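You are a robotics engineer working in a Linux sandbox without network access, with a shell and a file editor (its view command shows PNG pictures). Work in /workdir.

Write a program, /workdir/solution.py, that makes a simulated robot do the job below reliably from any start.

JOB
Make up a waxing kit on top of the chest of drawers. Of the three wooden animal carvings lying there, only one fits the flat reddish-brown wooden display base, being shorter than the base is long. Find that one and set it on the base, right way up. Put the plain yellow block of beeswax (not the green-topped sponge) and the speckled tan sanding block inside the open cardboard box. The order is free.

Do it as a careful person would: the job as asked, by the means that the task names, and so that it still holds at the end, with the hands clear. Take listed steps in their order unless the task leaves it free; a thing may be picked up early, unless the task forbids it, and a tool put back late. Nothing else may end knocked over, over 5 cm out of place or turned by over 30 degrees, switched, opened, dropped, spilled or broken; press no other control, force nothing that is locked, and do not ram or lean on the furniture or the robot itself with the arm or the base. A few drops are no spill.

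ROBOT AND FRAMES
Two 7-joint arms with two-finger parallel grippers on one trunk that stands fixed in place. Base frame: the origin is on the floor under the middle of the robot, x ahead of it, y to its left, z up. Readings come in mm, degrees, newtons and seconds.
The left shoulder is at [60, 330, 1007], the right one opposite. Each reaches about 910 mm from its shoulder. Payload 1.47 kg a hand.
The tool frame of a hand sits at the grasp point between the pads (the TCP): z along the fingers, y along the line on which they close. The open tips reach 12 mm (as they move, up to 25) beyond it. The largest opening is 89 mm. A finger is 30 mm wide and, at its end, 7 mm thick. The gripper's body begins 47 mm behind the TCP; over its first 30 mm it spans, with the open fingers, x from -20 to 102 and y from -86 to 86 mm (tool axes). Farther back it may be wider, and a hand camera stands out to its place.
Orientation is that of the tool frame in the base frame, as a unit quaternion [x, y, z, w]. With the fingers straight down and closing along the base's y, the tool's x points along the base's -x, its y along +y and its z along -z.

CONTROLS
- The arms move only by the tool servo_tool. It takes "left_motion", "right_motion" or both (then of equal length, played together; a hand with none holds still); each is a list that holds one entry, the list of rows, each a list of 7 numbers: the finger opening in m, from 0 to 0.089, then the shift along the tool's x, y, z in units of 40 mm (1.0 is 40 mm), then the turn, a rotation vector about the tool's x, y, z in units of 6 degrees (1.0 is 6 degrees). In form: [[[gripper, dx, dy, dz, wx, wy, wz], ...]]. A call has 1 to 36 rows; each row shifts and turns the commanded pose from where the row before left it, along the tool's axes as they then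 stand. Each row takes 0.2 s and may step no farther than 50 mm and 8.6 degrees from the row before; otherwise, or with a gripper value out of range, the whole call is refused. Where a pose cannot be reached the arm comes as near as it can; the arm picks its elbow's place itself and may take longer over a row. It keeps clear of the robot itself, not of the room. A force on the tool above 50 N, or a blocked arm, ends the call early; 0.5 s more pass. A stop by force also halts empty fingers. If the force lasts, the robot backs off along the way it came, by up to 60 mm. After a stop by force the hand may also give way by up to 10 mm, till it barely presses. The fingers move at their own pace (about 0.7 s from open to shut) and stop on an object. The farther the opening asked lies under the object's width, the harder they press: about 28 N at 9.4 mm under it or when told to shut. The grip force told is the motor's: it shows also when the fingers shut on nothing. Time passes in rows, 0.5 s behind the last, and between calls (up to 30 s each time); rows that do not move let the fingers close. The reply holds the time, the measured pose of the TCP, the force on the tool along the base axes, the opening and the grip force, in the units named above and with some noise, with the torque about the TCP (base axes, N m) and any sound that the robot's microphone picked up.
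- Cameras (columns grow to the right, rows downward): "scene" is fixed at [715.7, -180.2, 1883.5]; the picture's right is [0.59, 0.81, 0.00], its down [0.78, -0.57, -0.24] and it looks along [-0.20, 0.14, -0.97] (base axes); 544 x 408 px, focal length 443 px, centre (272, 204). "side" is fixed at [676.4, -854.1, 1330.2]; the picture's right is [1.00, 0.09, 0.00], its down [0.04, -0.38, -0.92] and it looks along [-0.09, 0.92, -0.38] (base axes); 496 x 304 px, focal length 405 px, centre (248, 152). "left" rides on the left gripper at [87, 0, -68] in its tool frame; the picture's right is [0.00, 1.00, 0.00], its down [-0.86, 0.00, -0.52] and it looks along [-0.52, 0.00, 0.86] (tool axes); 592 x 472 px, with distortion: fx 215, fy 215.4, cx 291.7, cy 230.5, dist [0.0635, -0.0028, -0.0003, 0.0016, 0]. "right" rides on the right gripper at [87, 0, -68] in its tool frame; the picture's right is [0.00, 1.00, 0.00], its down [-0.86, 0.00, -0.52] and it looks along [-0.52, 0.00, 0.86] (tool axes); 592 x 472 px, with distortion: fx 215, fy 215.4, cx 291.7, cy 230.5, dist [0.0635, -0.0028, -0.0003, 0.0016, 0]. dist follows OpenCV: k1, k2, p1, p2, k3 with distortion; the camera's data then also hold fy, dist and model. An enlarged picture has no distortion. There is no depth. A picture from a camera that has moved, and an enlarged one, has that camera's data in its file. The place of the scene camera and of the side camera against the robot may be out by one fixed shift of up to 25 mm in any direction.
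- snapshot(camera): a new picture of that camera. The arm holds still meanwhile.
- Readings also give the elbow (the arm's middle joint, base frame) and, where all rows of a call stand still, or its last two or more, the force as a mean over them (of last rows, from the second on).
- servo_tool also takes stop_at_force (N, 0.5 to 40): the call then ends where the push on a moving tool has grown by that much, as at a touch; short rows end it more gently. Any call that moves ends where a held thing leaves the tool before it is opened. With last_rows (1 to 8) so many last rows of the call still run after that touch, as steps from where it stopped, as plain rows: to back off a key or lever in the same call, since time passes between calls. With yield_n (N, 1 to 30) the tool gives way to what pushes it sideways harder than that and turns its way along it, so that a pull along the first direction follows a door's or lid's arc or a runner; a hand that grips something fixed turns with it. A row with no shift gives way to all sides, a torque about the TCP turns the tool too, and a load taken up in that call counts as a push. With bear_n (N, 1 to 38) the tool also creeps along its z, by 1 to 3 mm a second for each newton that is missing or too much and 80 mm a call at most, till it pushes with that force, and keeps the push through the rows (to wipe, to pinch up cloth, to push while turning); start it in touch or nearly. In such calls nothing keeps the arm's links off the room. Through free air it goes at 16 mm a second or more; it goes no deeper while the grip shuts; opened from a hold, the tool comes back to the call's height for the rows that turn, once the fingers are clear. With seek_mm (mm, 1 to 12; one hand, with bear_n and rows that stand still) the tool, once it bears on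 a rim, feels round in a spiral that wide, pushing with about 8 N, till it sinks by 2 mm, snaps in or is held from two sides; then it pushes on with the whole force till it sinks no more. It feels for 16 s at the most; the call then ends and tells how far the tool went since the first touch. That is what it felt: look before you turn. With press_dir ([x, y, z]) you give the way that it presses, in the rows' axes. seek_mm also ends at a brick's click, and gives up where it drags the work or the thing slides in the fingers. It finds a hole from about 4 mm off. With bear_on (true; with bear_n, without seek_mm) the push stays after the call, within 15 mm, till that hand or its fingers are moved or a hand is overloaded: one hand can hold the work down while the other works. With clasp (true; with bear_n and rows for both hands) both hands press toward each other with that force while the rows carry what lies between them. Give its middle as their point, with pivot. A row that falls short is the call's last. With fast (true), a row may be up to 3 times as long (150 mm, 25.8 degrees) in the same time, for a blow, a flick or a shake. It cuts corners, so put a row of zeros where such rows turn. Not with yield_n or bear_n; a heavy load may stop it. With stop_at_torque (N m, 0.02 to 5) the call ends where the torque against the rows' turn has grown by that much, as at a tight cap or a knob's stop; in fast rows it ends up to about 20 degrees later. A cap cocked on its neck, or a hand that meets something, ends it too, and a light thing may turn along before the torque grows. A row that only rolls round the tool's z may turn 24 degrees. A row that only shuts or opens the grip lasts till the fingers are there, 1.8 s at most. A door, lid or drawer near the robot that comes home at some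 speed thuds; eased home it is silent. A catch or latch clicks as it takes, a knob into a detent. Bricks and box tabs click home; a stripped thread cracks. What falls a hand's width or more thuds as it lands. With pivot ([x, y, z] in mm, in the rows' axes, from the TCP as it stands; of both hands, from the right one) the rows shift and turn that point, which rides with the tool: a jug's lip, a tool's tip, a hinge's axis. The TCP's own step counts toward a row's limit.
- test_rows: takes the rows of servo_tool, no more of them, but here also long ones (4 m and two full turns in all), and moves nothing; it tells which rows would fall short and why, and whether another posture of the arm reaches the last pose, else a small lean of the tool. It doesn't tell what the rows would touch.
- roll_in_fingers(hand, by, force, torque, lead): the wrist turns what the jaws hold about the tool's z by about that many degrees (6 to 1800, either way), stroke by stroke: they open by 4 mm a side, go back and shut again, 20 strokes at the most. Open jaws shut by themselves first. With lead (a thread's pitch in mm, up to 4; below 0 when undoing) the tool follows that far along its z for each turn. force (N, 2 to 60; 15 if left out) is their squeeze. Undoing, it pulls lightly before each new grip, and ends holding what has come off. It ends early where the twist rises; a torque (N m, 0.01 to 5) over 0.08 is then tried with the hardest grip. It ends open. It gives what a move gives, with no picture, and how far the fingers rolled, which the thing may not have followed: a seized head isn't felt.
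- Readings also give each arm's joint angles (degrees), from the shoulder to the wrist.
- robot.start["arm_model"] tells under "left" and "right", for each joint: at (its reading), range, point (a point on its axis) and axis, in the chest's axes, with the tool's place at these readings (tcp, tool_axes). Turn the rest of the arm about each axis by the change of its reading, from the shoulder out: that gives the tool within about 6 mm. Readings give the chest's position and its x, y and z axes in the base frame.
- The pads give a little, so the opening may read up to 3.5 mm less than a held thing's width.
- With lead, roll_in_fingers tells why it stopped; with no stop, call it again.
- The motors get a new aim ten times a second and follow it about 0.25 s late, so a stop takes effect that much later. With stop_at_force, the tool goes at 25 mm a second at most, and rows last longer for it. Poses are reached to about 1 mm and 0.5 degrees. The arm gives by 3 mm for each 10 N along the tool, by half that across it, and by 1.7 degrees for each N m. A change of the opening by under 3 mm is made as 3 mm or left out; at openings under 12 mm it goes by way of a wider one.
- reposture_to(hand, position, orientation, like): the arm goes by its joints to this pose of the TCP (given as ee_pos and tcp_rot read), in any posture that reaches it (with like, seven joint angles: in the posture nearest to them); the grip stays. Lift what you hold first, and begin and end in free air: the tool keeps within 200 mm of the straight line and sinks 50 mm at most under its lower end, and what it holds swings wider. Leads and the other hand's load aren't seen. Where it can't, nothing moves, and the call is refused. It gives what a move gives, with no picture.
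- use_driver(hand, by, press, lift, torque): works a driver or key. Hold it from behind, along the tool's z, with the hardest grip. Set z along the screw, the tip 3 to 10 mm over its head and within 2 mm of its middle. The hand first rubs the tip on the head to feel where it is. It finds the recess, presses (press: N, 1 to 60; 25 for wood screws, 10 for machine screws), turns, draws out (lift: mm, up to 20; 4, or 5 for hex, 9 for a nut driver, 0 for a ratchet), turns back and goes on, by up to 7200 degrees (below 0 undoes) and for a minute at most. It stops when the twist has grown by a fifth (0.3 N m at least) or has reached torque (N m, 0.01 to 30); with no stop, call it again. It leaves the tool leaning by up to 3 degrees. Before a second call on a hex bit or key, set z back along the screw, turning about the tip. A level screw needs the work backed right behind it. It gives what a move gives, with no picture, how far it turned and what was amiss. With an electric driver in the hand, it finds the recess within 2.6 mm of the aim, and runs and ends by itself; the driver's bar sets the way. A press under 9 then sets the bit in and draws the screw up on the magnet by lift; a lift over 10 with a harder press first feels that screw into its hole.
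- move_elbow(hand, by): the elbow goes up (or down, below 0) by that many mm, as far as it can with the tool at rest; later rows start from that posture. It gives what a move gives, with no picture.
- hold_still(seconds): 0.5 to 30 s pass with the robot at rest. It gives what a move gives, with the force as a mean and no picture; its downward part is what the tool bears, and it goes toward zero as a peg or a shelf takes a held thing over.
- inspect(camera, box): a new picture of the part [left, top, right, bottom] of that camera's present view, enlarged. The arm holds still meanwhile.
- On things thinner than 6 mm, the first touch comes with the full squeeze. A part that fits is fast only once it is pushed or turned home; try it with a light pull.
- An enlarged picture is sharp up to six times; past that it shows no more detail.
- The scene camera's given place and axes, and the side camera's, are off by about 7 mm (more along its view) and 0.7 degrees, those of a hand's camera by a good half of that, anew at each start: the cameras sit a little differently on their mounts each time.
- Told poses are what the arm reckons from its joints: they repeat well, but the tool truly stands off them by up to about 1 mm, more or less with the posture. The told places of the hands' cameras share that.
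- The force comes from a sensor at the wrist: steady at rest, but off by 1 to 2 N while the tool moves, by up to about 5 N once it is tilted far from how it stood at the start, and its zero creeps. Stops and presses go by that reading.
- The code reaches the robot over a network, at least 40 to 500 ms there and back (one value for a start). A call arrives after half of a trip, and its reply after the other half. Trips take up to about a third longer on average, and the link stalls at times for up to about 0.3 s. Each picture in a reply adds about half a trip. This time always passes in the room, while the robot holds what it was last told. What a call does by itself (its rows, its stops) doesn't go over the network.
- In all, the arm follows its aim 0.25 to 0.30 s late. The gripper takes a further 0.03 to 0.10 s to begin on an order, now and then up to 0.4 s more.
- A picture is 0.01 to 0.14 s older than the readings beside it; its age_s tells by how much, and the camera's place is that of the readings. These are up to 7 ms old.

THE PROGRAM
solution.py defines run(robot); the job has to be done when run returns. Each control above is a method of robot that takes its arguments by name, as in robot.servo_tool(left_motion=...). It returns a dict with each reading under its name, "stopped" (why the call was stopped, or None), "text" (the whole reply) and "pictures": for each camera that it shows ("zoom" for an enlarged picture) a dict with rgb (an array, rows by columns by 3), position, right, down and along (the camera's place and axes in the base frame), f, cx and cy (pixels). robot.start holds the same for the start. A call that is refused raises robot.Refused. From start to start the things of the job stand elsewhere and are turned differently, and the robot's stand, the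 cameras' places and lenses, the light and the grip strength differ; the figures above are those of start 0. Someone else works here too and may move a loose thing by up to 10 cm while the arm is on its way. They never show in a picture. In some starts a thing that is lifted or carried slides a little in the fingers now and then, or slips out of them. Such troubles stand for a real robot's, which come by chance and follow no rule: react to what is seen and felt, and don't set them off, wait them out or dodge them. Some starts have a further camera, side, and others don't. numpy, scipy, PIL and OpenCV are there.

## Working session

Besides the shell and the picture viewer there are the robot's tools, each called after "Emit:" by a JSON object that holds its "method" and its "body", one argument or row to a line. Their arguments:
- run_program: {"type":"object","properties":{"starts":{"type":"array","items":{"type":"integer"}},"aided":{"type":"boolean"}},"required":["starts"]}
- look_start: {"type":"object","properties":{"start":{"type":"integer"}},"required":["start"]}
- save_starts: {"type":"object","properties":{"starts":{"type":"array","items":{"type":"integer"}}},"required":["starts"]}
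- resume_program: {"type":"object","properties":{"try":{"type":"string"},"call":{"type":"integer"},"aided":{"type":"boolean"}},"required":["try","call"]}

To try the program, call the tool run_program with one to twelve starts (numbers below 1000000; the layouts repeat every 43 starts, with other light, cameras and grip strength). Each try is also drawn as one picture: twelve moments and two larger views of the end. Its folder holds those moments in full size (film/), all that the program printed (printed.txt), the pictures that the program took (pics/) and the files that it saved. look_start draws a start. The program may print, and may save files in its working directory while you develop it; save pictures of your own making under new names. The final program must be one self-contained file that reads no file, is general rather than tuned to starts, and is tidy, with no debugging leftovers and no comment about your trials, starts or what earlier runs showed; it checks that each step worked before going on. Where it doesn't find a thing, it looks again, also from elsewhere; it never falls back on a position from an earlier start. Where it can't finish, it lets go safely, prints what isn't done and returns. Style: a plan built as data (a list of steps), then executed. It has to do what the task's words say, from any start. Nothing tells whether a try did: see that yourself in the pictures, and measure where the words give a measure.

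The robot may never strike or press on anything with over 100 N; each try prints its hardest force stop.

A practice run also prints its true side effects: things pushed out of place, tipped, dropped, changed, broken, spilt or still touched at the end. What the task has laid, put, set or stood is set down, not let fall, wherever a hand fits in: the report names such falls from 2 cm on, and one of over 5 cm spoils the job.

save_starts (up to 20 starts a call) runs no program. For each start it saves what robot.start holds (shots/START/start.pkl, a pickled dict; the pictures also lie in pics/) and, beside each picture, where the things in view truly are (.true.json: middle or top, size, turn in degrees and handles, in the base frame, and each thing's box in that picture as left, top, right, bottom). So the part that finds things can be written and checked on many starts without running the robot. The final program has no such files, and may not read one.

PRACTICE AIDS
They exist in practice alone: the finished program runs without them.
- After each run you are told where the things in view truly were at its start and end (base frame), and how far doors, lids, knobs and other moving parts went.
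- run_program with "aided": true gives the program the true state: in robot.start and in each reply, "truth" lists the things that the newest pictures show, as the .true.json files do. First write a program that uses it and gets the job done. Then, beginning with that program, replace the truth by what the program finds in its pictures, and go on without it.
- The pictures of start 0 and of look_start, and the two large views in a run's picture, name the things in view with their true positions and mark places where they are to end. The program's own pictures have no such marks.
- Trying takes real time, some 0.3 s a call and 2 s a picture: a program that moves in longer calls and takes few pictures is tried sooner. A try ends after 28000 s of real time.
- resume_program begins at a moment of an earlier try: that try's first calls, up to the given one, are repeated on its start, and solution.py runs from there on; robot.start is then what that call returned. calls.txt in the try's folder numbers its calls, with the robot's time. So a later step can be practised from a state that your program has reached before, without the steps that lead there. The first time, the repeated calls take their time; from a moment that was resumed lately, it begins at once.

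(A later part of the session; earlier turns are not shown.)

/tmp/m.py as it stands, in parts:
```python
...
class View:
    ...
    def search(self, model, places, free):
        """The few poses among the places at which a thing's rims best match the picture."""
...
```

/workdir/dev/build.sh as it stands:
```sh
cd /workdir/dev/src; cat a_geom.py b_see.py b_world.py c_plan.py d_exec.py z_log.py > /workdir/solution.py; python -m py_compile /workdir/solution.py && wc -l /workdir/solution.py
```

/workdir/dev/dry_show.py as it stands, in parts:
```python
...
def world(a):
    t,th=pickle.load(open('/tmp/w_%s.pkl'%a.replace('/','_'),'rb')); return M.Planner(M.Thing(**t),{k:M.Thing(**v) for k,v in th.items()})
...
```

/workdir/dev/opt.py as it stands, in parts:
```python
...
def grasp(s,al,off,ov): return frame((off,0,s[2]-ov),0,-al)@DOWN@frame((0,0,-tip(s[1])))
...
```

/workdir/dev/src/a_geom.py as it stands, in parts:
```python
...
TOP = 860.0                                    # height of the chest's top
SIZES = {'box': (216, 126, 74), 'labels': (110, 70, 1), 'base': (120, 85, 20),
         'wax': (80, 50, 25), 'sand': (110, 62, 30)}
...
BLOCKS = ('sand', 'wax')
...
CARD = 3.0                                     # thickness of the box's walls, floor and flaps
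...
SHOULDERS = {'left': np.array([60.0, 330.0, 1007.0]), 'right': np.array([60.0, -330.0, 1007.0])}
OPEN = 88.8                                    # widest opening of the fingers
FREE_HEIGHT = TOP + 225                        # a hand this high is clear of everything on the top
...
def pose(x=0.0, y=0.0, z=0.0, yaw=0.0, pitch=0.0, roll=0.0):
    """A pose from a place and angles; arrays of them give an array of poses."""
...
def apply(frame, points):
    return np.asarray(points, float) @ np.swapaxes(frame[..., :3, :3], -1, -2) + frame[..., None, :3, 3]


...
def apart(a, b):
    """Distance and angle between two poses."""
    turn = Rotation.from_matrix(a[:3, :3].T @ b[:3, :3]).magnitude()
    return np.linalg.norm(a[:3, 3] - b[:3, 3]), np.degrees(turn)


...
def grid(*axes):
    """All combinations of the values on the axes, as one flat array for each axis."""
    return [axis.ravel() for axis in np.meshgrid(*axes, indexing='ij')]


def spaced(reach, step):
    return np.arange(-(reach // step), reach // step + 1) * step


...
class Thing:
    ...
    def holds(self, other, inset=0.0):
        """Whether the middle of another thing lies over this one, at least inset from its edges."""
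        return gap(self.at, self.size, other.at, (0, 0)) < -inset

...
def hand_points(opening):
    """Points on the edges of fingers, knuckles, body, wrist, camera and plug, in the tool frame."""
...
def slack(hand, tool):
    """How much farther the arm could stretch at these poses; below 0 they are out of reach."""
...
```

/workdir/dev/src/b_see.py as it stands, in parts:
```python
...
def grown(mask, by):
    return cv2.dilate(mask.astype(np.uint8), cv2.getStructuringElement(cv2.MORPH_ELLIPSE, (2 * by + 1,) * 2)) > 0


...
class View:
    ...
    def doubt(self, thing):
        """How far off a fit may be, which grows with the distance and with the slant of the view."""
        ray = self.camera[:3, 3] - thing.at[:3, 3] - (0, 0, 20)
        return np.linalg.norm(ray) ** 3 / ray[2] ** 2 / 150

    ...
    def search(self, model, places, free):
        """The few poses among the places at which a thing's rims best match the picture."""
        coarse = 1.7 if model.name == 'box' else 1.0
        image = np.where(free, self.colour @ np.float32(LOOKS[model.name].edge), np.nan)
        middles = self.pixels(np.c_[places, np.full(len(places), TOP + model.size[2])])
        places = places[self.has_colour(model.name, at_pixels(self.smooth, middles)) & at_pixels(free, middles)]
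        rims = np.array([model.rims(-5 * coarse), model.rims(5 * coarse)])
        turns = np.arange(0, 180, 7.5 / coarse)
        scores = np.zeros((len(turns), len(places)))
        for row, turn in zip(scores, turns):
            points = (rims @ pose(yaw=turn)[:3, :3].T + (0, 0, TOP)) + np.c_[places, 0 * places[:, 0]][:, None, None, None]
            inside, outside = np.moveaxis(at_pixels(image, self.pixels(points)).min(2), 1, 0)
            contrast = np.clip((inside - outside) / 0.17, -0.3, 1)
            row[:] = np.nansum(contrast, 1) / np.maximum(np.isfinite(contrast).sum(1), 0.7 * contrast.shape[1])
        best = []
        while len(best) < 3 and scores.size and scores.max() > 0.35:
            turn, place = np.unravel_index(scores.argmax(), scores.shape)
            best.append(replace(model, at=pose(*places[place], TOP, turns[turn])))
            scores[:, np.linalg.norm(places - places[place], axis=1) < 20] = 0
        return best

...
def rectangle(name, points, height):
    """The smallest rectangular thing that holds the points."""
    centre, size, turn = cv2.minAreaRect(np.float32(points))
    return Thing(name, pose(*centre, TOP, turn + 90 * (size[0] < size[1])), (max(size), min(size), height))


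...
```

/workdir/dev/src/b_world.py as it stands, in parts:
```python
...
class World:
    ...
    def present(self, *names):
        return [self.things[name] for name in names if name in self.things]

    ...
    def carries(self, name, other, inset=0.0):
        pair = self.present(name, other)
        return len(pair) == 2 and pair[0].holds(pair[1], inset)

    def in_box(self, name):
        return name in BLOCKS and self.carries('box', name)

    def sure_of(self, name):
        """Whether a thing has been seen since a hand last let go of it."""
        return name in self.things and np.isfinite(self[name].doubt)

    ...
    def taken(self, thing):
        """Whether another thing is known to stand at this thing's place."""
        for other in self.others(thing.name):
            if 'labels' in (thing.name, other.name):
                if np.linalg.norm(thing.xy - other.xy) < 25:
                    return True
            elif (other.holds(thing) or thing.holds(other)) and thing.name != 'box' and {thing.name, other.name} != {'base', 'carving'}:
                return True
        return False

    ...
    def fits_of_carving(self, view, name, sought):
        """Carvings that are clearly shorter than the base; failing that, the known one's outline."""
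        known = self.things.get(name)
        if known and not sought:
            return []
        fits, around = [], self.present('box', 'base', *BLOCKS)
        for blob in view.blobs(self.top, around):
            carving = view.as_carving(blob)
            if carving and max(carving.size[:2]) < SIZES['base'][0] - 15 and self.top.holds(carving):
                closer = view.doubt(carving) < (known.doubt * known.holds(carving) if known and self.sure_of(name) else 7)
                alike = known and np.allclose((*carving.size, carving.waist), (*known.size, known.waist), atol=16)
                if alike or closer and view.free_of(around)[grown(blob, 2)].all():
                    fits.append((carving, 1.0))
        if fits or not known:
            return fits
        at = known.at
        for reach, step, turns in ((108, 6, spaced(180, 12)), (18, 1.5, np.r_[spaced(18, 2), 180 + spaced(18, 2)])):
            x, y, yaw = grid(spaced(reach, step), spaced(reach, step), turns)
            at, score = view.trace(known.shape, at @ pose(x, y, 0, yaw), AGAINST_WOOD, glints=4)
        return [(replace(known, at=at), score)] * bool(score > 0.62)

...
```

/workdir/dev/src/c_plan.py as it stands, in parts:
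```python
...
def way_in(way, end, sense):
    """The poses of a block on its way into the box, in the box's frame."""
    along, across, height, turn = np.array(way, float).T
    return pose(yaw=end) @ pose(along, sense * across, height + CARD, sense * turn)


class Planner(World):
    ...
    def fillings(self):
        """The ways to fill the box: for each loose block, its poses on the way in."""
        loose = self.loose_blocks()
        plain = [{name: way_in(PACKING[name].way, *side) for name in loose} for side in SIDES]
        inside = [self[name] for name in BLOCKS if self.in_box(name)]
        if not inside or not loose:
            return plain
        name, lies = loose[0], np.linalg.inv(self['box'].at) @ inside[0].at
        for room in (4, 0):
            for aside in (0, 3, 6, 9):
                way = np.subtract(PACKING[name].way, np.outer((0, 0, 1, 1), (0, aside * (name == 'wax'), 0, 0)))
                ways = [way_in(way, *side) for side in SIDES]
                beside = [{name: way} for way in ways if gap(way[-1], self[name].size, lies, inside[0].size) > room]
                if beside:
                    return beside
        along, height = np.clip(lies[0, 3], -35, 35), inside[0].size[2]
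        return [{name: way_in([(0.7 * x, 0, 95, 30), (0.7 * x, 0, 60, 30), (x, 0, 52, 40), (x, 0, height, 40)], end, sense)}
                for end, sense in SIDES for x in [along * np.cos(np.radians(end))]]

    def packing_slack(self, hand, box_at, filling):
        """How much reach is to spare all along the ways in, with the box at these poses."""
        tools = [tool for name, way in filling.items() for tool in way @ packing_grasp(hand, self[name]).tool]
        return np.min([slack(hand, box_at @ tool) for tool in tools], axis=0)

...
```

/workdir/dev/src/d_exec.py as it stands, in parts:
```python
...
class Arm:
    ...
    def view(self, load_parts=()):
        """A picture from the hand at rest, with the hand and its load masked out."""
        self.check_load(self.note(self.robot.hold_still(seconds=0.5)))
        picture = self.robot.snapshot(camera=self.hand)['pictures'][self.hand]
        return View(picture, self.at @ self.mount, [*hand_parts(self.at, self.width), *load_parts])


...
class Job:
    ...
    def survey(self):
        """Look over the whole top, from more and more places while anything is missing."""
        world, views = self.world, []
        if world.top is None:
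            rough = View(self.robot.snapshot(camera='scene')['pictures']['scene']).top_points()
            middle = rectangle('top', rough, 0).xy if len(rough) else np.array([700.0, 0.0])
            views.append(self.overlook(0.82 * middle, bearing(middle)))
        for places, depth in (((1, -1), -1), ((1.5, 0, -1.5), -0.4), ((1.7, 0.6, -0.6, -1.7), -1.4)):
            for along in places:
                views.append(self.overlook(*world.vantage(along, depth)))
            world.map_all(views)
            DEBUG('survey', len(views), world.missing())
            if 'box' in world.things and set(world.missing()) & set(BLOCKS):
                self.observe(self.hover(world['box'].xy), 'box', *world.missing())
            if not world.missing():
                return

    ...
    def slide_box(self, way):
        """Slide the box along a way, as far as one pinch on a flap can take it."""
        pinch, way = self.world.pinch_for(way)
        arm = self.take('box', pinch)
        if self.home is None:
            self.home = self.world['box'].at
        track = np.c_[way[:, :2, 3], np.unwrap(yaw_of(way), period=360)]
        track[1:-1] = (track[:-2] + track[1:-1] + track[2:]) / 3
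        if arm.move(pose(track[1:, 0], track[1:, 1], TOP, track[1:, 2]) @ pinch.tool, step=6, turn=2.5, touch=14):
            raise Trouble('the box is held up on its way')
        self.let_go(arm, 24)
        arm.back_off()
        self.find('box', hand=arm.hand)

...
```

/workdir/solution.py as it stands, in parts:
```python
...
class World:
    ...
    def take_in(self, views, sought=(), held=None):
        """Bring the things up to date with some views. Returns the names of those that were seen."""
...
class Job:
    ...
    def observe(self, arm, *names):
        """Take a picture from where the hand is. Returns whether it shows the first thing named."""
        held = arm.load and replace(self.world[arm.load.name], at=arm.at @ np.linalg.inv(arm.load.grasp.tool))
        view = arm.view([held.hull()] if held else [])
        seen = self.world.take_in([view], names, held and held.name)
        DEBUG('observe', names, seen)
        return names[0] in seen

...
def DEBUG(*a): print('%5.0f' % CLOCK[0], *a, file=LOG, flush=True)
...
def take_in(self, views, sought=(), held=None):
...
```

Emit:
{"method": "run_program", "body": {
  "starts": [37,38,39,40,41,42],
  "aided": true
}}

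```text
start 37: the program ran to its end; ended at 315 s after 149 calls; force stops 0; side effects: none; picture: runs/021_start37/film.png
truly, at the start (base frame, mm): wooden turtle carving middle [601.0, 223.0, 872.0], turned 11.0 degrees; sanded display base middle [748.0, 197.0, 870.0], turned -145.0 degrees; beeswax block middle [541.0, -206.0, 872.0], turned 153.0 degrees; small mailer box top [825.0, -94.0, 863.0], turned -135.0 degrees; sanding block middle [689.0, -365.0, 875.0], turned 83.0 degrees
truly, at the end (base frame, mm): wooden turtle carving middle [747.0, 200.0, 892.0], turned -59.0 degrees; sanded display base middle [748.0, 197.0, 870.0], turned -145.0 degrees; beeswax block middle [869.0, -56.0, 876.0], turned -2.0 degrees; small mailer box top [825.0, -93.0, 863.0], turned -135.0 degrees; sanding block middle [799.0, -122.0, 879.0], turned 5.0 degrees
truly, parts that move: small mailer box front long flap turns from 0 (shut) to 110 (open) degrees: 104 at the start, 100.6 to 104 on the way, 100.7 at the end; small mailer box second short flap turns from 0 (shut) to 110 (open) degrees: 102 at the start, 102 to 102.1 on the way, 102.1 at the end; small mailer box back long flap turns from 0 (shut) to 110 (open) degrees: 100 at the start, 100 to 100.9 on the way, 100.9 at the end; small mailer box first short flap turns from 0 (shut) to 110 (open) degrees: 98 at the start, 98 to 98.7 on the way, 98.7 at the end; top chest drawer slides from 0 (shut) to 393 (open) mm: 0 at the start, 0 to 0 on the way, 0 at the end
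The waxing kit is made up.

start 38: the program ran to its end; ended at 330 s after 148 calls; force stops 0; side effects: none; picture: runs/021_start38/film.png
truly, at the start (base frame, mm): wooden turtle carving middle [595.0, 54.0, 872.0], turned 176.0 degrees; sanded display base middle [791.0, 159.0, 870.0], turned -25.0 degrees; beeswax block middle [747.0, -98.0, 872.0], turned 49.0 degrees; small mailer box top [848.0, -275.0, 863.0], turned 33.0 degrees; sanding block middle [596.0, -395.0, 875.0], turned 53.0 degrees; dolphin price label middle [587.0, -95.0, 861.0], turned -90.0 degrees; turtle price label middle [587.0, -45.0, 861.0], turned -90.0 degrees; pasteboard of price labels middle [603.0, -70.0, 861.0], turned 0.0 degrees; shark price label middle [619.0, -95.0, 861.0], turned -90.0 degrees; whale price label middle [619.0, -45.0, 861.0], turned -90.0 degrees
truly, at the end (base frame, mm): wooden turtle carving middle [795.0, 163.0, 892.0], turned -128.0 degrees; sanded display base middle [791.0, 159.0, 870.0], turned -25.0 degrees; beeswax block middle [897.0, -248.0, 876.0], turned -15.0 degrees; small mailer box top [846.0, -276.0, 863.0], turned 32.0 degrees; sanding block middle [814.0, -299.0, 879.0], turned -8.0 degrees
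truly, parts that move: small mailer box back long flap turns from 0 (shut) to 110 (open) degrees: 100 at the start, 100 to 101.1 on the way, 100.9 at the end; small mailer box first short flap turns from 0 (shut) to 110 (open) degrees: 98 at the start, 98 to 98 on the way, 98 at the end; small mailer box front long flap turns from 0 (shut) to 110 (open) degrees: 104 at the start, 104 to 104.1 on the way, 104.1 at the end; small mailer box second short flap turns from 0 (shut) to 110 (open) degrees: 102 at the start, 102 to 105.7 on the way, 105.7 at the end; top chest drawer slides from 0 (shut) to 393 (open) mm: 0 at the start, 0 to 0 on the way, 0 at the end; second chest drawer slides from 0 (shut) to 393 (open) mm: 0 at the start, 0 to 0 on the way, 0 at the end
The waxing kit is made up.

start 39: the program ran to its end; ended at 359 s after 188 calls; force stops 0; side effects: none; picture: runs/021_start39/film.png
truly, at the start (base frame, mm): wooden turtle carving middle [575.0, 204.0, 872.0], turned 127.0 degrees; sanded display base middle [827.0, 171.0, 870.0], turned -80.0 degrees; beeswax block middle [733.0, -316.0, 872.0], turned -174.0 degrees; small mailer box top [836.0, -88.0, 863.0], turned 107.0 degrees; sanding block middle [586.0, -194.0, 875.0], turned 164.0 degrees; turtle price label middle [619.0, 5.0, 861.0], turned -90.0 degrees; dolphin price label middle [619.0, -45.0, 861.0], turned -90.0 degrees; pasteboard of price labels middle [635.0, -20.0, 861.0], turned 0.0 degrees; whale price label middle [651.0, 5.0, 861.0], turned -90.0 degrees
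truly, at the end (base frame, mm): wooden turtle carving middle [831.0, 173.0, 892.0], turned -170.0 degrees; sanded display base middle [827.0, 171.0, 870.0], turned -80.0 degrees; beeswax block middle [823.0, -31.0, 876.0], turned -121.0 degrees; small mailer box top [833.0, -86.0, 863.0], turned 107.0 degrees; sanding block middle [847.0, -124.0, 879.0], turned 67.0 degrees
truly, parts that move: small mailer box back long flap turns from 0 (shut) to 110 (open) degrees: 100 at the start, 99.9 to 100 on the way, 100 at the end; small mailer box second short flap turns from 0 (shut) to 110 (open) degrees: 102 at the start, 100.7 to 102 on the way, 100.7 at the end; small mailer box front long flap turns from 0 (shut) to 110 (open) degrees: 104 at the start, 104 to 104.2 on the way, 104.2 at the end; small mailer box first short flap turns from 0 (shut) to 110 (open) degrees: 98 at the start, 98 to 98 on the way, 98 at the end; top chest drawer slides from 0 (shut) to 393 (open) mm: 0 at the start, 0 to 0 on the way, 0 at the end; second chest drawer slides from 0 (shut) to 393 (open) mm: 0 at the start, 0 to 0 on the way, 0 at the end
Trying to set the carving that fits on the display base: the fingers closed to 0 mm on the short carving.
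The waxing kit is made up.

start 40: the program ran to its end; ended at 482 s after 283 calls; force stops 0; side effects: none; picture: runs/021_start40/film.png
truly, at the start (base frame, mm): wooden turtle carving middle [628.0, 160.0, 872.0], turned -22.0 degrees; sanded display base middle [811.0, 150.0, 870.0], turned 113.0 degrees; beeswax block middle [764.0, -55.0, 872.0], turned -113.0 degrees; small mailer box top [827.0, -260.0, 863.0], turned 93.0 degrees; sanding block middle [659.0, -376.0, 875.0], turned 15.0 degrees; dolphin price label middle [622.0, -110.0, 861.0], turned -90.0 degrees; turtle price label middle [622.0, -60.0, 861.0], turned -90.0 degrees; pasteboard of price labels middle [638.0, -85.0, 861.0], turned 0.0 degrees; shark price label middle [654.0, -110.0, 861.0], turned -90.0 degrees
truly, at the end (base frame, mm): wooden turtle carving middle [808.0, 149.0, 892.0], turned 23.0 degrees; sanded display base middle [811.0, 150.0, 870.0], turned 113.0 degrees; beeswax block middle [836.0, -320.0, 876.0], turned 139.0 degrees; small mailer box top [828.0, -259.0, 863.0], turned 93.0 degrees; sanding block middle [828.0, -223.0, 879.0], turned -48.0 degrees
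truly, parts that move: small mailer box second short flap turns from 0 (shut) to 110 (open) degrees: 102 at the start, 99.8 to 102 on the way, 99.8 at the end; small mailer box back long flap turns from 0 (shut) to 110 (open) degrees: 100 at the start, 100 to 100 on the way, 100 at the end; small mailer box front long flap turns from 0 (shut) to 110 (open) degrees: 104 at the start, 104 to 104.2 on the way, 104.2 at the end; small mailer box first short flap turns from 0 (shut) to 110 (open) degrees: 98 at the start, 97.4 to 98 on the way, 97.4 at the end; top chest drawer slides from 0 (shut) to 393 (open) mm: 0 at the start, 0 to 0 on the way, 0 at the end; second chest drawer slides from 0 (shut) to 393 (open) mm: 0 at the start, 0 to 0 on the way, 0 at the end
Trying to put the sanding block in the box: the sanding block is not where it was.
Trying to put the sanding block in the box: the sanding block slipped out of the fingers.
Trying to put the sanding block in the box: the sanding block slipped out of the fingers.
Trying to put the beeswax in the box: the beeswax slipped out of the fingers.
Trying to put the beeswax in the box: the beeswax slipped out of the fingers.
Trying to put the beeswax in the box: the beeswax slipped out of the fingers.
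The waxing kit is made up.

start 41: the program ran to its end; ended at 290 s after 154 calls; force stops 0; side effects: none; picture: runs/021_start41/film.png
truly, at the start (base frame, mm): wooden turtle carving middle [610.0, 162.0, 872.0], turned 138.0 degrees; sanded display base middle [778.0, 148.0, 870.0], turned 76.0 degrees; beeswax block middle [749.0, -291.0, 872.0], turned 83.0 degrees; small mailer box top [888.0, -96.0, 863.0], turned -81.0 degrees; sanding block middle [562.0, -340.0, 875.0], turned -90.0 degrees; turtle price label middle [572.0, -72.0, 861.0], turned -90.0 degrees; dolphin price label middle [572.0, -122.0, 861.0], turned -90.0 degrees
truly, at the end (base frame, mm): wooden turtle carving middle [783.0, 149.0, 892.0], turned 166.0 degrees; sanded display base middle [778.0, 148.0, 870.0], turned 76.0 degrees; beeswax block middle [883.0, -39.0, 876.0], turned 52.0 degrees; small mailer box top [889.0, -97.0, 863.0], turned -81.0 degrees; sanding block middle [897.0, -134.0, 879.0], turned -120.0 degrees
truly, parts that move: small mailer box front long flap turns from 0 (shut) to 110 (open) degrees: 104 at the start, 104 to 104.2 on the way, 104.2 at the end; small mailer box first short flap turns from 0 (shut) to 110 (open) degrees: 98 at the start, 98 to 98.1 on the way, 98.1 at the end; small mailer box second short flap turns from 0 (shut) to 110 (open) degrees: 102 at the start, 101 to 102 on the way, 101 at the end; small mailer box back long flap turns from 0 (shut) to 110 (open) degrees: 100 at the start, 100 to 100.6 on the way, 100.6 at the end; top chest drawer slides from 0 (shut) to 393 (open) mm: 0 at the start, 0 to 0 on the way, 0 at the end
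Trying to put the sanding block in the box: the fingers closed to 0 mm on the sanding block.
The waxing kit is made up.

start 42: the program ran to its end; ended at 353 s after 197 calls; force stops 0; side effects: none; picture: runs/021_start42/film.png
truly, at the start (base frame, mm): wooden turtle carving middle [588.0, 173.0, 872.0], turned 60.0 degrees; sanded display base middle [765.0, 186.0, 870.0], turned 146.0 degrees; beeswax block middle [556.0, -267.0, 872.0], turned -168.0 degrees; small mailer box top [792.0, -42.0, 863.0], turned 22.0 degrees; sanding block middle [756.0, -302.0, 875.0], turned 4.0 degrees; small mailer box first short flap middle [686.0, -85.0, 969.0], turned to 98.0 degrees (shut 0.0, open 110.0); dolphin price label middle [572.0, -50.0, 861.0], turned -90.0 degrees; turtle price label middle [572.0, 0.0, 861.0], turned -90.0 degrees; pasteboard of price labels middle [588.0, -25.0, 861.0], turned 0.0 degrees; shark price label middle [604.0, -50.0, 861.0], turned -90.0 degrees
truly, at the end (base frame, mm): wooden turtle carving middle [763.0, 184.0, 892.0], turned 54.0 degrees; sanded display base middle [765.0, 186.0, 870.0], turned 146.0 degrees; beeswax block middle [849.0, -24.0, 876.0], turned 155.0 degrees; small mailer box top [792.0, -41.0, 863.0], turned 22.0 degrees; sanding block middle [756.0, -58.0, 879.0], turned -18.0 degrees
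truly, parts that move: small mailer box first short flap turns from 0 (shut) to 110 (open) degrees: 98 at the start, 98 to 98 on the way, 98 at the end; small mailer box back long flap turns from 0 (shut) to 110 (open) degrees: 100 at the start, 100 to 101.2 on the way, 100.6 at the end; small mailer box front long flap turns from 0 (shut) to 110 (open) degrees: 104 at the start, 104 to 104.4 on the way, 104.4 at the end; small mailer box second short flap turns from 0 (shut) to 110 (open) degrees: 102 at the start, 102 to 103 on the way, 103 at the end; top chest drawer slides from 0 (shut) to 393 (open) mm: 0 at the start, 0 to 0 on the way, 0 at the end
Trying to set the carving that fits on the display base: the fingers closed to 0 mm on the short carving.
The waxing kit is made up.
```

```bash
cd /workdir; grep -E "BIG|further|refused" runs/021_start*/debug.txt | cut -c1-170; python - <<'E'
import glob,re
n=0; carries=0
for f in sorted(glob.glob('/workdir/runs/01[3-9]*/debug.txt')+glob.glob('/workdir/runs/02*/debug.txt')):
    if '/016_' in f: continue
    L=open(f).read().split('\n')
    for i,l in enumerate(L):
        if 'trouble' in l and 'slipped' in l:
            j=max(k for k in range(i) if ' grip 0 ' in L[k]); m=[x for x in L[j:i] if ' move ' in x]
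            print(f.split('/')[3],l.split('trouble the ')[1][:9],'moves',len(m),'dt',int(l.split()[0])-int(L[j].split()[0]),re.search(r'\[.*?\]',m[-1]).group(0) if m else '')
E
```

```text
runs/021_start37/debug.txt:   72   view 7 ['carving 4.0 5.8 BIG', 'base 0.9 0.0'] 0.9s {'carving': (748, 196, -53), 'base': (749, 198, 125)}
runs/021_start37/debug.txt:  303   view 26 ['carving 3.5 5.8 BIG', 'base 1.5 0.0'] 0.8s {'base': (749, 198, 125), 'carving': (749, 197, -53)}
runs/021_start39/debug.txt:  355   view 33 ['wax 4.3 -7.5 BIG', 'box 1.1 -0.5', 'sand 0.9 -0.5', 'box 1.1 -0.5'] 1.0s {'box': (832, -87, 106), 'sand': (846, -123, 66), 'w
runs/021_start41/debug.txt:  286   view 29 ['wax 2.8 -7.5 BIG', 'box 2.2 0.5', 'sand 1.1 -0.5', 'box 2.2 0.5'] 1.0s {'box': (887, -97, 99), 'sand': (896, -135, 59), 'wax'
013_start4 carving t moves 1 dt 2 [573. 140. 939.]
013_start4 carving t moves 1 dt 2 [570. 155. 940.]
013_start8 carving t moves 2 dt 4 [657. 115. 965.]
013_start8 beeswax s moves 2 dt 3 [ 661. -162.  948.]
014_start13 beeswax s moves 2 dt 3 [ 566.   29. 1061.]
014_start15 carving t moves 3 dt 7 [743. 164. 964.]
015_start17 short car moves 1 dt 1 [635. 286. 913.]
015_start17 short car moves 1 dt 1 [635. 283. 911.]
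015_start17 short car moves 1 dt 1 [635. 283. 912.]
015_start17 short car moves 1 dt 0 [634. 281. 911.]
015_start17 short car moves 1 dt 1 [635. 282. 915.]
015_start17 short car moves 1 dt 1 [633. 280. 914.]
015_start17 sanding b moves 0 dt 0 
015_start17 beeswax s moves 1 dt 1 [ 568. -229.  931.]
015_start17 beeswax s moves 1 dt 1 [ 559. -223.  950.]
015_start17 beeswax s moves 0 dt 0 
015_start17 short car moves 1 dt 1 [633. 275. 911.]
015_start17 short car moves 1 dt 1 [632. 272. 916.]
015_start17 short car moves 1 dt 1 [631. 271. 915.]
015_start17 short car moves 1 dt 1 [631. 266. 911.]
015_start17 short car moves 1 dt 1 [632. 266. 915.]
015_start17 short car moves 1 dt 1 [632. 262. 912.]
015_start17 short car moves 1 dt 2 [633. 263. 914.]
015_start17 short car moves 1 dt 1 [631. 258. 912.]
015_start17 short car moves 1 dt 1 [631. 256. 913.]
015_start17 short car moves 1 dt 1 [630. 253. 910.]
015_start17 short car moves 1 dt 2 [630. 253. 915.]
015_start17 short car moves 1 dt 1 [628. 251. 915.]
015_start17 short car moves 1 dt 1 [628. 246. 912.]
015_start17 short car moves 1 dt 1 [626. 240. 910.]
015_start17 short car moves 1 dt 1 [627. 243. 918.]
015_start17 short car moves 1 dt 1 [626. 240. 913.]
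015_start17 short car moves 1 dt 1 [626. 238. 914.]
015_start17 short car moves 1 dt 1 [625. 230. 911.]
015_start18 short car moves 0 dt 0 
015_start18 beeswax s moves 1 dt 2 [750.  -4. 944.]
015_start18 sanding b moves 0 dt 0 
015_start18 beeswax s moves 0 dt 0 
015_start19 short car moves 0 dt 0 
015_start19 sanding b moves 0 dt 0 
015_start19 beeswax s moves 0 dt 0 
017_start17 sanding b moves 0 dt 0 
017_start17 beeswax s moves 0 dt 0 
017_start21 sanding b moves 0 dt 0 
017_start21 beeswax s moves 0 dt 0 
017_start22 sanding b moves 0 dt 0 
017_start22 beeswax s moves 0 dt 0 
018_start22 sanding b moves 0 dt 0 
018_start22 beeswax s moves 0 dt 0 
018_start23 sanding b moves 0 dt 0 
018_start23 beeswax s moves 0 dt 0 
018_start23 beeswax s moves 1 dt 3 [750. -85. 962.]
019_start24 short car moves 1 dt 2 [596. 144. 922.]
019_start24 short car moves 1 dt 2 [600. 167. 917.]
019_start24 short car moves 1 dt 3 [608. 197. 926.]
019_start24 sanding b moves 2 dt 4 [ 728. -336. 1064.]
019_start24 sanding b moves 2 dt 4 [ 782. -289. 1065.]
019_start25 sanding b moves 2 dt 3 [ 775. -304. 1059.]
019_start25 sanding b moves 1 dt 1 [ 765. -308.  950.]
019_start25 beeswax s moves 1 dt 2 [ 583. -286.  939.]
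019_start25 beeswax s moves 1 dt 1 [ 576. -288.  944.]
020_start30 beeswax s moves 2 dt 2 [581. -16. 958.]
020_start30 beeswax s moves 1 dt 1 [576. -14. 934.]
020_start32 short car moves 2 dt 4 [456. 662. 946.]
020_start32 sanding b moves 1 dt 2 [722. 209. 954.]
020_start34 beeswax s moves 1 dt 2 [612. 143. 950.]
020_start36 short car moves 2 dt 5 [702.  90. 942.]
020_start36 beeswax s moves 1 dt 1 [ 518. -200.  950.]
020_start36 short car moves 1 dt 1 [642. 112. 934.]
021_start40 sanding b moves 1 dt 1 [670.  38. 953.]
021_start40 sanding b moves 1 dt 2 [668.  37. 939.]
021_start40 beeswax s moves 1 dt 2 [612. 126. 949.]
021_start40 beeswax s moves 2 dt 3 [ 662.   16. 1062.]
021_start40 beeswax s moves 1 dt 1 [627.  44. 949.]
```

```bash
cd /workdir/dev; cat > final.py <<'E'
import re
s=''.join(open(f'/workdir/dev/src/{n}.py').read() for n in('a_geom','b_see','b_world','c_plan','d_exec'))
s=''.join(l for l in s.splitlines(True) if 'DEBUG(' not in l)
s=s.replace('''        seen = self.world.take_in([view], names, held and held.name)
        return names[0] in seen
''','''        return names[0] in self.world.take_in([view], names, held and held.name)
''')
open('/workdir/solution.py','w').write(s)
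E
python final.py; cd /workdir; python -m py_compile solution.py; wc -l solution.py; awk 'length>120{print FNR": "length": "$0}' solution.py; python -m pyflakes solution.py 2>&1 | head; python - <<'E'
import ast,re
s=open('/workdir/solution.py').read(); t=ast.parse(s)
names=[n.name for n in ast.walk(t) if isinstance(n,(ast.FunctionDef,ast.ClassDef))]+[x.id for n in t.body if isinstance(n,ast.Assign) for tg in n.targets for x in ast.walk(tg) if isinstance(x,ast.Name)]+[a.asname or a.name for n in t.body if isinstance(n,(ast.Import,ast.ImportFrom)) for a in n.names]
print([n for n in set(names) if len(re.findall(r'\b'+n+r'\b',s))<2])
E
```

```text
1519 solution.py
406: 124:     hue: tuple                                 # the bounds of the first less 0.45 of the second, which shade hardly changes
500: 123:             points = (rims @ pose(yaw=turn)[:3, :3].T + (0, 0, TOP)) + np.c_[places, 0 * places[:, 0]][:, None, None, None]
566: 123:         mask = area & ((warm - np.minimum(local, 0) > 0.15) & (self.colour[..., 0] > -0.08) | (self.colour[..., 0] < -0.4))
589: 129:         plan = cv2.fillPoly(np.zeros((2 * middle + 1,) * 2, np.uint8), [np.round(outline - centre + middle).astype(np.int32)], 1)
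597: 141:             turned = cv2.warpAffine(plan, cv2.getRotationMatrix2D(tuple(core), turn, 1) + np.c_[np.zeros((2, 2)), middle - core], plan.shape)
620: 132:     knuckle = [(x, y, z) for x in (-13, 13) for y, z in ((pad + 3, tip - 40), (pad + 20, tip - 30), (pad + 50, tip - 70), (5, -70))]
622: 129:     return [apply(tool, np.multiply(part, (1, side, 1))) for part in (finger, knuckle) for side in (1, -1)] + [apply(tool, body)]
681: 130:         height = CARD * self.in_box(thing.name) + SIZES['base'][2] * (thing.name == 'carving' and self.carries('base', 'carving'))
690: 136:             elif (other.holds(thing) or thing.holds(other)) and thing.name != 'box' and {thing.name, other.name} != {'base', 'carving'}:
743: 121:         places = apply(self.top.at, np.c_[tuple(grid(*(spaced(side / 2, 5) for side in self.top.size[:2]), [0]))])[:, :2]
746: 126:         stances = [(SIZES[name], 0.7)] + [((length, height, width), 0.85), ((width, height, length), 0.85)] * (name in BLOCKS)
777: 122:                 closer = view.doubt(carving) < (known.doubt * known.holds(carving) if known and self.sure_of(name) else 7)
798: 121:                     found.append(replace(thing, doubt=view.doubt(thing) * (1 if view.seen[grown(blob, 2)].all() else 3)))
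877: 124:         if slack(grasp.hand, tools).min() < 2 * margin or apply(tools[0], hand_points(grasp.width))[:, 2].min() < TOP + 1.5:
938: 124:         return [{name: way_in([(0.7 * x, 0, 95, 30), (0.7 * x, 0, 60, 30), (x, 0, 52, 40), (x, 0, height, 40)], end, sense)}
1083: 127:                 nodes = nodes[np.max([self.packing_slack(hand, poses[nodes], filling) for filling in self.fillings()], 0) > 20]
1458: 133:         return self.home is None or self.world.sure_of('box') and max(np.divide(apart(self.home, self.world['box'].at), (14, 7))) < 1
python3.13: No module named pyflakes
['__getitem__']
```

```bash
cd /workdir/dev; cp -r src src_v1; python - <<'E'
def edit(p,*pairs):
    s=open('src/'+p).read()
    for a,b in pairs:
        assert s.count(a)==1,(p,a)
        s=s.replace(a,b)
    open('src/'+p,'w').write(s)
edit('b_see.py',
("# the bounds of the first less 0.45 of the second, which shade hardly changes","# the bounds of the first less 0.45 of the second: steady in shade"),
("""        scores = np.zeros((len(turns), len(places)))
""","""        scores = np.zeros((len(turns), len(places)))
        feet = np.c_[places, np.full(len(places), TOP)][:, None, None, None]
"""),
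("points = (rims @ pose(yaw=turn)[:3, :3].T + (0, 0, TOP)) + np.c_[places, 0 * places[:, 0]][:, None, None, None]","points = feet + rims @ pose(yaw=turn)[:3, :3].T"),
("""        mask = area & ((warm - np.minimum(local, 0) > 0.15) & (self.colour[..., 0] > -0.08) | (self.colour[..., 0] < -0.4))
""","""        wooden = (warm - np.minimum(local, 0) > 0.15) & (self.colour[..., 0] > -0.08)
        green = self.colour[..., 0] < -0.4
        mask = area & (wooden | green)
"""),
("""        plan = cv2.fillPoly(np.zeros((2 * middle + 1,) * 2, np.uint8), [np.round(outline - centre + middle).astype(np.int32)], 1)
""","""        plan = np.zeros((2 * middle + 1,) * 2, np.uint8)
        cv2.fillPoly(plan, [np.round(outline - centre + middle).astype(np.int32)], 1)
"""),
("""            turned = cv2.warpAffine(plan, cv2.getRotationMatrix2D(tuple(core), turn, 1) + np.c_[np.zeros((2, 2)), middle - core], plan.shape)
""","""            warp = cv2.getRotationMatrix2D(tuple(core), turn, 1)
            warp[:, 2] += middle - core
            turned = cv2.warpAffine(plan, warp, plan.shape)
"""),
("""    knuckle = [(x, y, z) for x in (-13, 13) for y, z in ((pad + 3, tip - 40), (pad + 20, tip - 30), (pad + 50, tip - 70), (5, -70))]
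""","""    knuckle = [(x, y, z) for x in (-13, 13)
               for y, z in ((pad + 3, tip - 40), (pad + 20, tip - 30), (pad + 50, tip - 70), (5, -70))]
"""),
("""    return [apply(tool, np.multiply(part, (1, side, 1))) for part in (finger, knuckle) for side in (1, -1)] + [apply(tool, body)]
""","""    pairs = [np.multiply(part, (1, side, 1)) for part in (finger, knuckle) for side in (1, -1)]
    return [apply(tool, part) for part in (*pairs, body)]
"""))
edit('b_world.py',
("""        height = CARD * self.in_box(thing.name) + SIZES['base'][2] * (thing.name == 'carving' and self.carries('base', 'carving'))
""","""        on_base = thing.name == 'carving' and self.carries('base', 'carving')
        height = SIZES['base'][2] if on_base else CARD if self.in_box(thing.name) else 0
"""),
("""            if 'labels' in (thing.name, other.name):
                if np.linalg.norm(thing.xy - other.xy) < 25:
                    return True
            elif (other.holds(thing) or thing.holds(other)) and thing.name != 'box' and {thing.name, other.name} != {'base', 'carving'}:
                return True
""","""            pair = {thing.name, other.name}
            if 'labels' in pair:
                if np.linalg.norm(thing.xy - other.xy) < 25:
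                    return True
            elif thing.name != 'box' and pair != {'base', 'carving'} and (other.holds(thing) or thing.holds(other)):
                return True
"""),
("""        places = apply(self.top.at, np.c_[tuple(grid(*(spaced(side / 2, 5) for side in self.top.size[:2]), [0]))])[:, :2]
""","""        along, across = (spaced(side / 2, 5) for side in self.top.size[:2])
        places = apply(self.top.at, np.transpose(grid(along, across, [0])))[:, :2]
"""),
("""        stances = [(SIZES[name], 0.7)] + [((length, height, width), 0.85), ((width, height, length), 0.85)] * (name in BLOCKS)
""","""        stances = [(SIZES[name], 0.7)]
        if name in BLOCKS:                     # a block may also stand on its side or on its end
            stances += [((length, height, width), 0.85), ((width, height, length), 0.85)]
"""),
("""        fits, around = [], self.present('box', 'base', *BLOCKS)
""","""        fits, around = [], self.present('box', 'base', *BLOCKS)
"""),
("""                closer = view.doubt(carving) < (known.doubt * known.holds(carving) if known and self.sure_of(name) else 7)
""","""                closer = view.doubt(carving) < (known.doubt * known.holds(carving) if self.sure_of(name) else 7)
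"""),
("""                    found.append(replace(thing, doubt=view.doubt(thing) * (1 if view.seen[grown(blob, 2)].all() else 3)))
""","""                    whole = view.seen[grown(blob, 2)].all()
                    found.append(replace(thing, doubt=view.doubt(thing) * (1 if whole else 3)))
"""))
edit('c_plan.py',
("""        if slack(grasp.hand, tools).min() < 2 * margin or apply(tools[0], hand_points(grasp.width))[:, 2].min() < TOP + 1.5:
""","""        lowest = apply(tools[0], hand_points(grasp.width))[:, 2].min()
        if slack(grasp.hand, tools).min() < 2 * margin or lowest < TOP + 1.5:
"""),
('''        """The ways to fill the box: for each loose block, its poses on the way in."""
''','''        """The ways to fill the box: for each loose block, its poses on the way in.

        The second block goes beside the first or, where that leaves no room, on top of it.
        """
'''),
("""        along, height = np.clip(lies[0, 3], -35, 35), inside[0].size[2]
        return [{name: way_in([(0.7 * x, 0, 95, 30), (0.7 * x, 0, 60, 30), (x, 0, 52, 40), (x, 0, height, 40)], end, sense)}
                for end, sense in SIDES for x in [along * np.cos(np.radians(end))]]
""","""        along = np.clip(lies[0, 3], -35, 35)
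        way = [(0.7 * along, 0, 95, 30), (0.7 * along, 0, 60, 30), (along, 0, 52, 40), (along, 0, inside[0].size[2], 40)]
        return [{name: way_in(np.multiply(way, (-1 if end else 1, 1, 1, 1)), end, sense)} for end, sense in SIDES]
"""),
("""                nodes = nodes[np.max([self.packing_slack(hand, poses[nodes], filling) for filling in self.fillings()], 0) > 20]
""","""                room = np.max([self.packing_slack(hand, poses[nodes], filling) for filling in self.fillings()], 0)
                nodes = nodes[room > 20]
"""))
edit('d_exec.py',
("""        return self.home is None or self.world.sure_of('box') and max(np.divide(apart(self.home, self.world['box'].at), (14, 7))) < 1
""","""        if self.home is None:
            return True
        return self.world.sure_of('box') and np.less(apart(self.home, self.world['box'].at), (14, 7)).all()
"""),
("""            middle = rectangle('top', rough, 0).xy if len(rough) else np.array([700.0, 0.0])
""","""            middle = rectangle('top', rough, 0).xy if len(rough) else STRAIGHT_AHEAD
"""))
edit('a_geom.py',
("""OPEN = 88.8 ""","""STRAIGHT_AHEAD = np.array([700.0, 0.0])        # where to look first if the fixed camera does not show the top
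OPEN = 88.8 """))
edit('c_plan.py',
("""        along = np.clip(lies[0, 3], -35, 35)
        way = [(0.7 * along, 0, 95, 30), (0.7 * along, 0, 60, 30), (along, 0, 52, 40), (along, 0, inside[0].size[2], 40)]
""","""        along, height = np.clip(lies[0, 3], -35, 35), inside[0].size[2]
        way = [(0.7 * along, 0, 95, 30), (0.7 * along, 0, 60, 30), (along, 0, 52, 40), (along, 0, height, 40)]
"""))
E
python final.py; cd /workdir; python -m py_compile solution.py; awk 'length>120{print FNR": "length": "$0}' solution.py; grep -n -i -E "debug|start [0-9]|trial|open\(|pickle|truth" solution.py; cd dev; python rp.py 020_start36:10 020_start36:14 020_start36:7 020_start36:41 021_start40:5 021_start40:12
```

```text
1112:                trial, moves = self.without(), []
1114:                    move = trial.shifting(name, hand, way)
1118:                    trial.note(replace(self[name], at=move[2]))
1120:                    trial.note(replace(self['box'], at=way[-1]))
1121:                    if all(trial.packing(name, margin=6) for name in loose):
020_start36:10 base shows 0.48 score 0.86 colour 1.0 [0.09 0.15 0.22] (np.float64(1.1669542201495697), np.float64(0.5890020294000794))
020_start36:10 ('base',) {'base'}
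020_start36:14 base shows 0.50 score 0.86 colour 1.0 [0.09 0.15 0.22] (np.float64(0.6743720596454943), np.float64(0.5317559026442034))
020_start36:14 ('base',) {'base'}
020_start36:7 ('carving', 'carving') {'carving', 'base', 'box', 'labels'}
020_start36:41 ('carving', 'carving') {'carving', 'box', 'base'}
021_start40:5 ('carving',) {'carving'}
021_start40:12 box shows 1.00 score 0.92 colour 1.0 [0.01 0.39 0.15] (np.float64(0.5310381832497185), np.float64(0.03977739651524303))
021_start40:12 box shows 1.00 score 0.92 colour 1.0 [0.01 0.39 0.15] (np.float64(0.5310381832497185), np.float64(0.03977739651524303))
021_start40:12 ('box', 'box') {'box'}
```

```bash
cd /workdir/dev; sed -i 's/\btrial\b/after/g' src/c_plan.py; python final.py; cd /workdir; python -m py_compile solution.py; sed -n 1108,1124p solution.py; cp solution.py dev/final_v1.py
```

```text
                plans += [(cost[node] + 200 * len(shifted), hand, shifted, way_to(node))
                          for node in nodes[[k for k in (0, 10, 40, 150, 500) if k < len(nodes)]]]
        for _, hand, shifted, way in sorted(plans, key=lambda plan: plan[0]):
            for order in permutations(shifted):
                after, moves = self.without(), []
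                for name in order:
                    move = after.shifting(name, hand, way)
                    if not move:
                        break
                    moves.append((name, *move))
                    after.note(replace(self[name], at=move[2]))
                else:
                    after.note(replace(self['box'], at=way[-1]))
                    if all(after.packing(name, margin=6) for name in loose):
                        return way, moves
        return None
```

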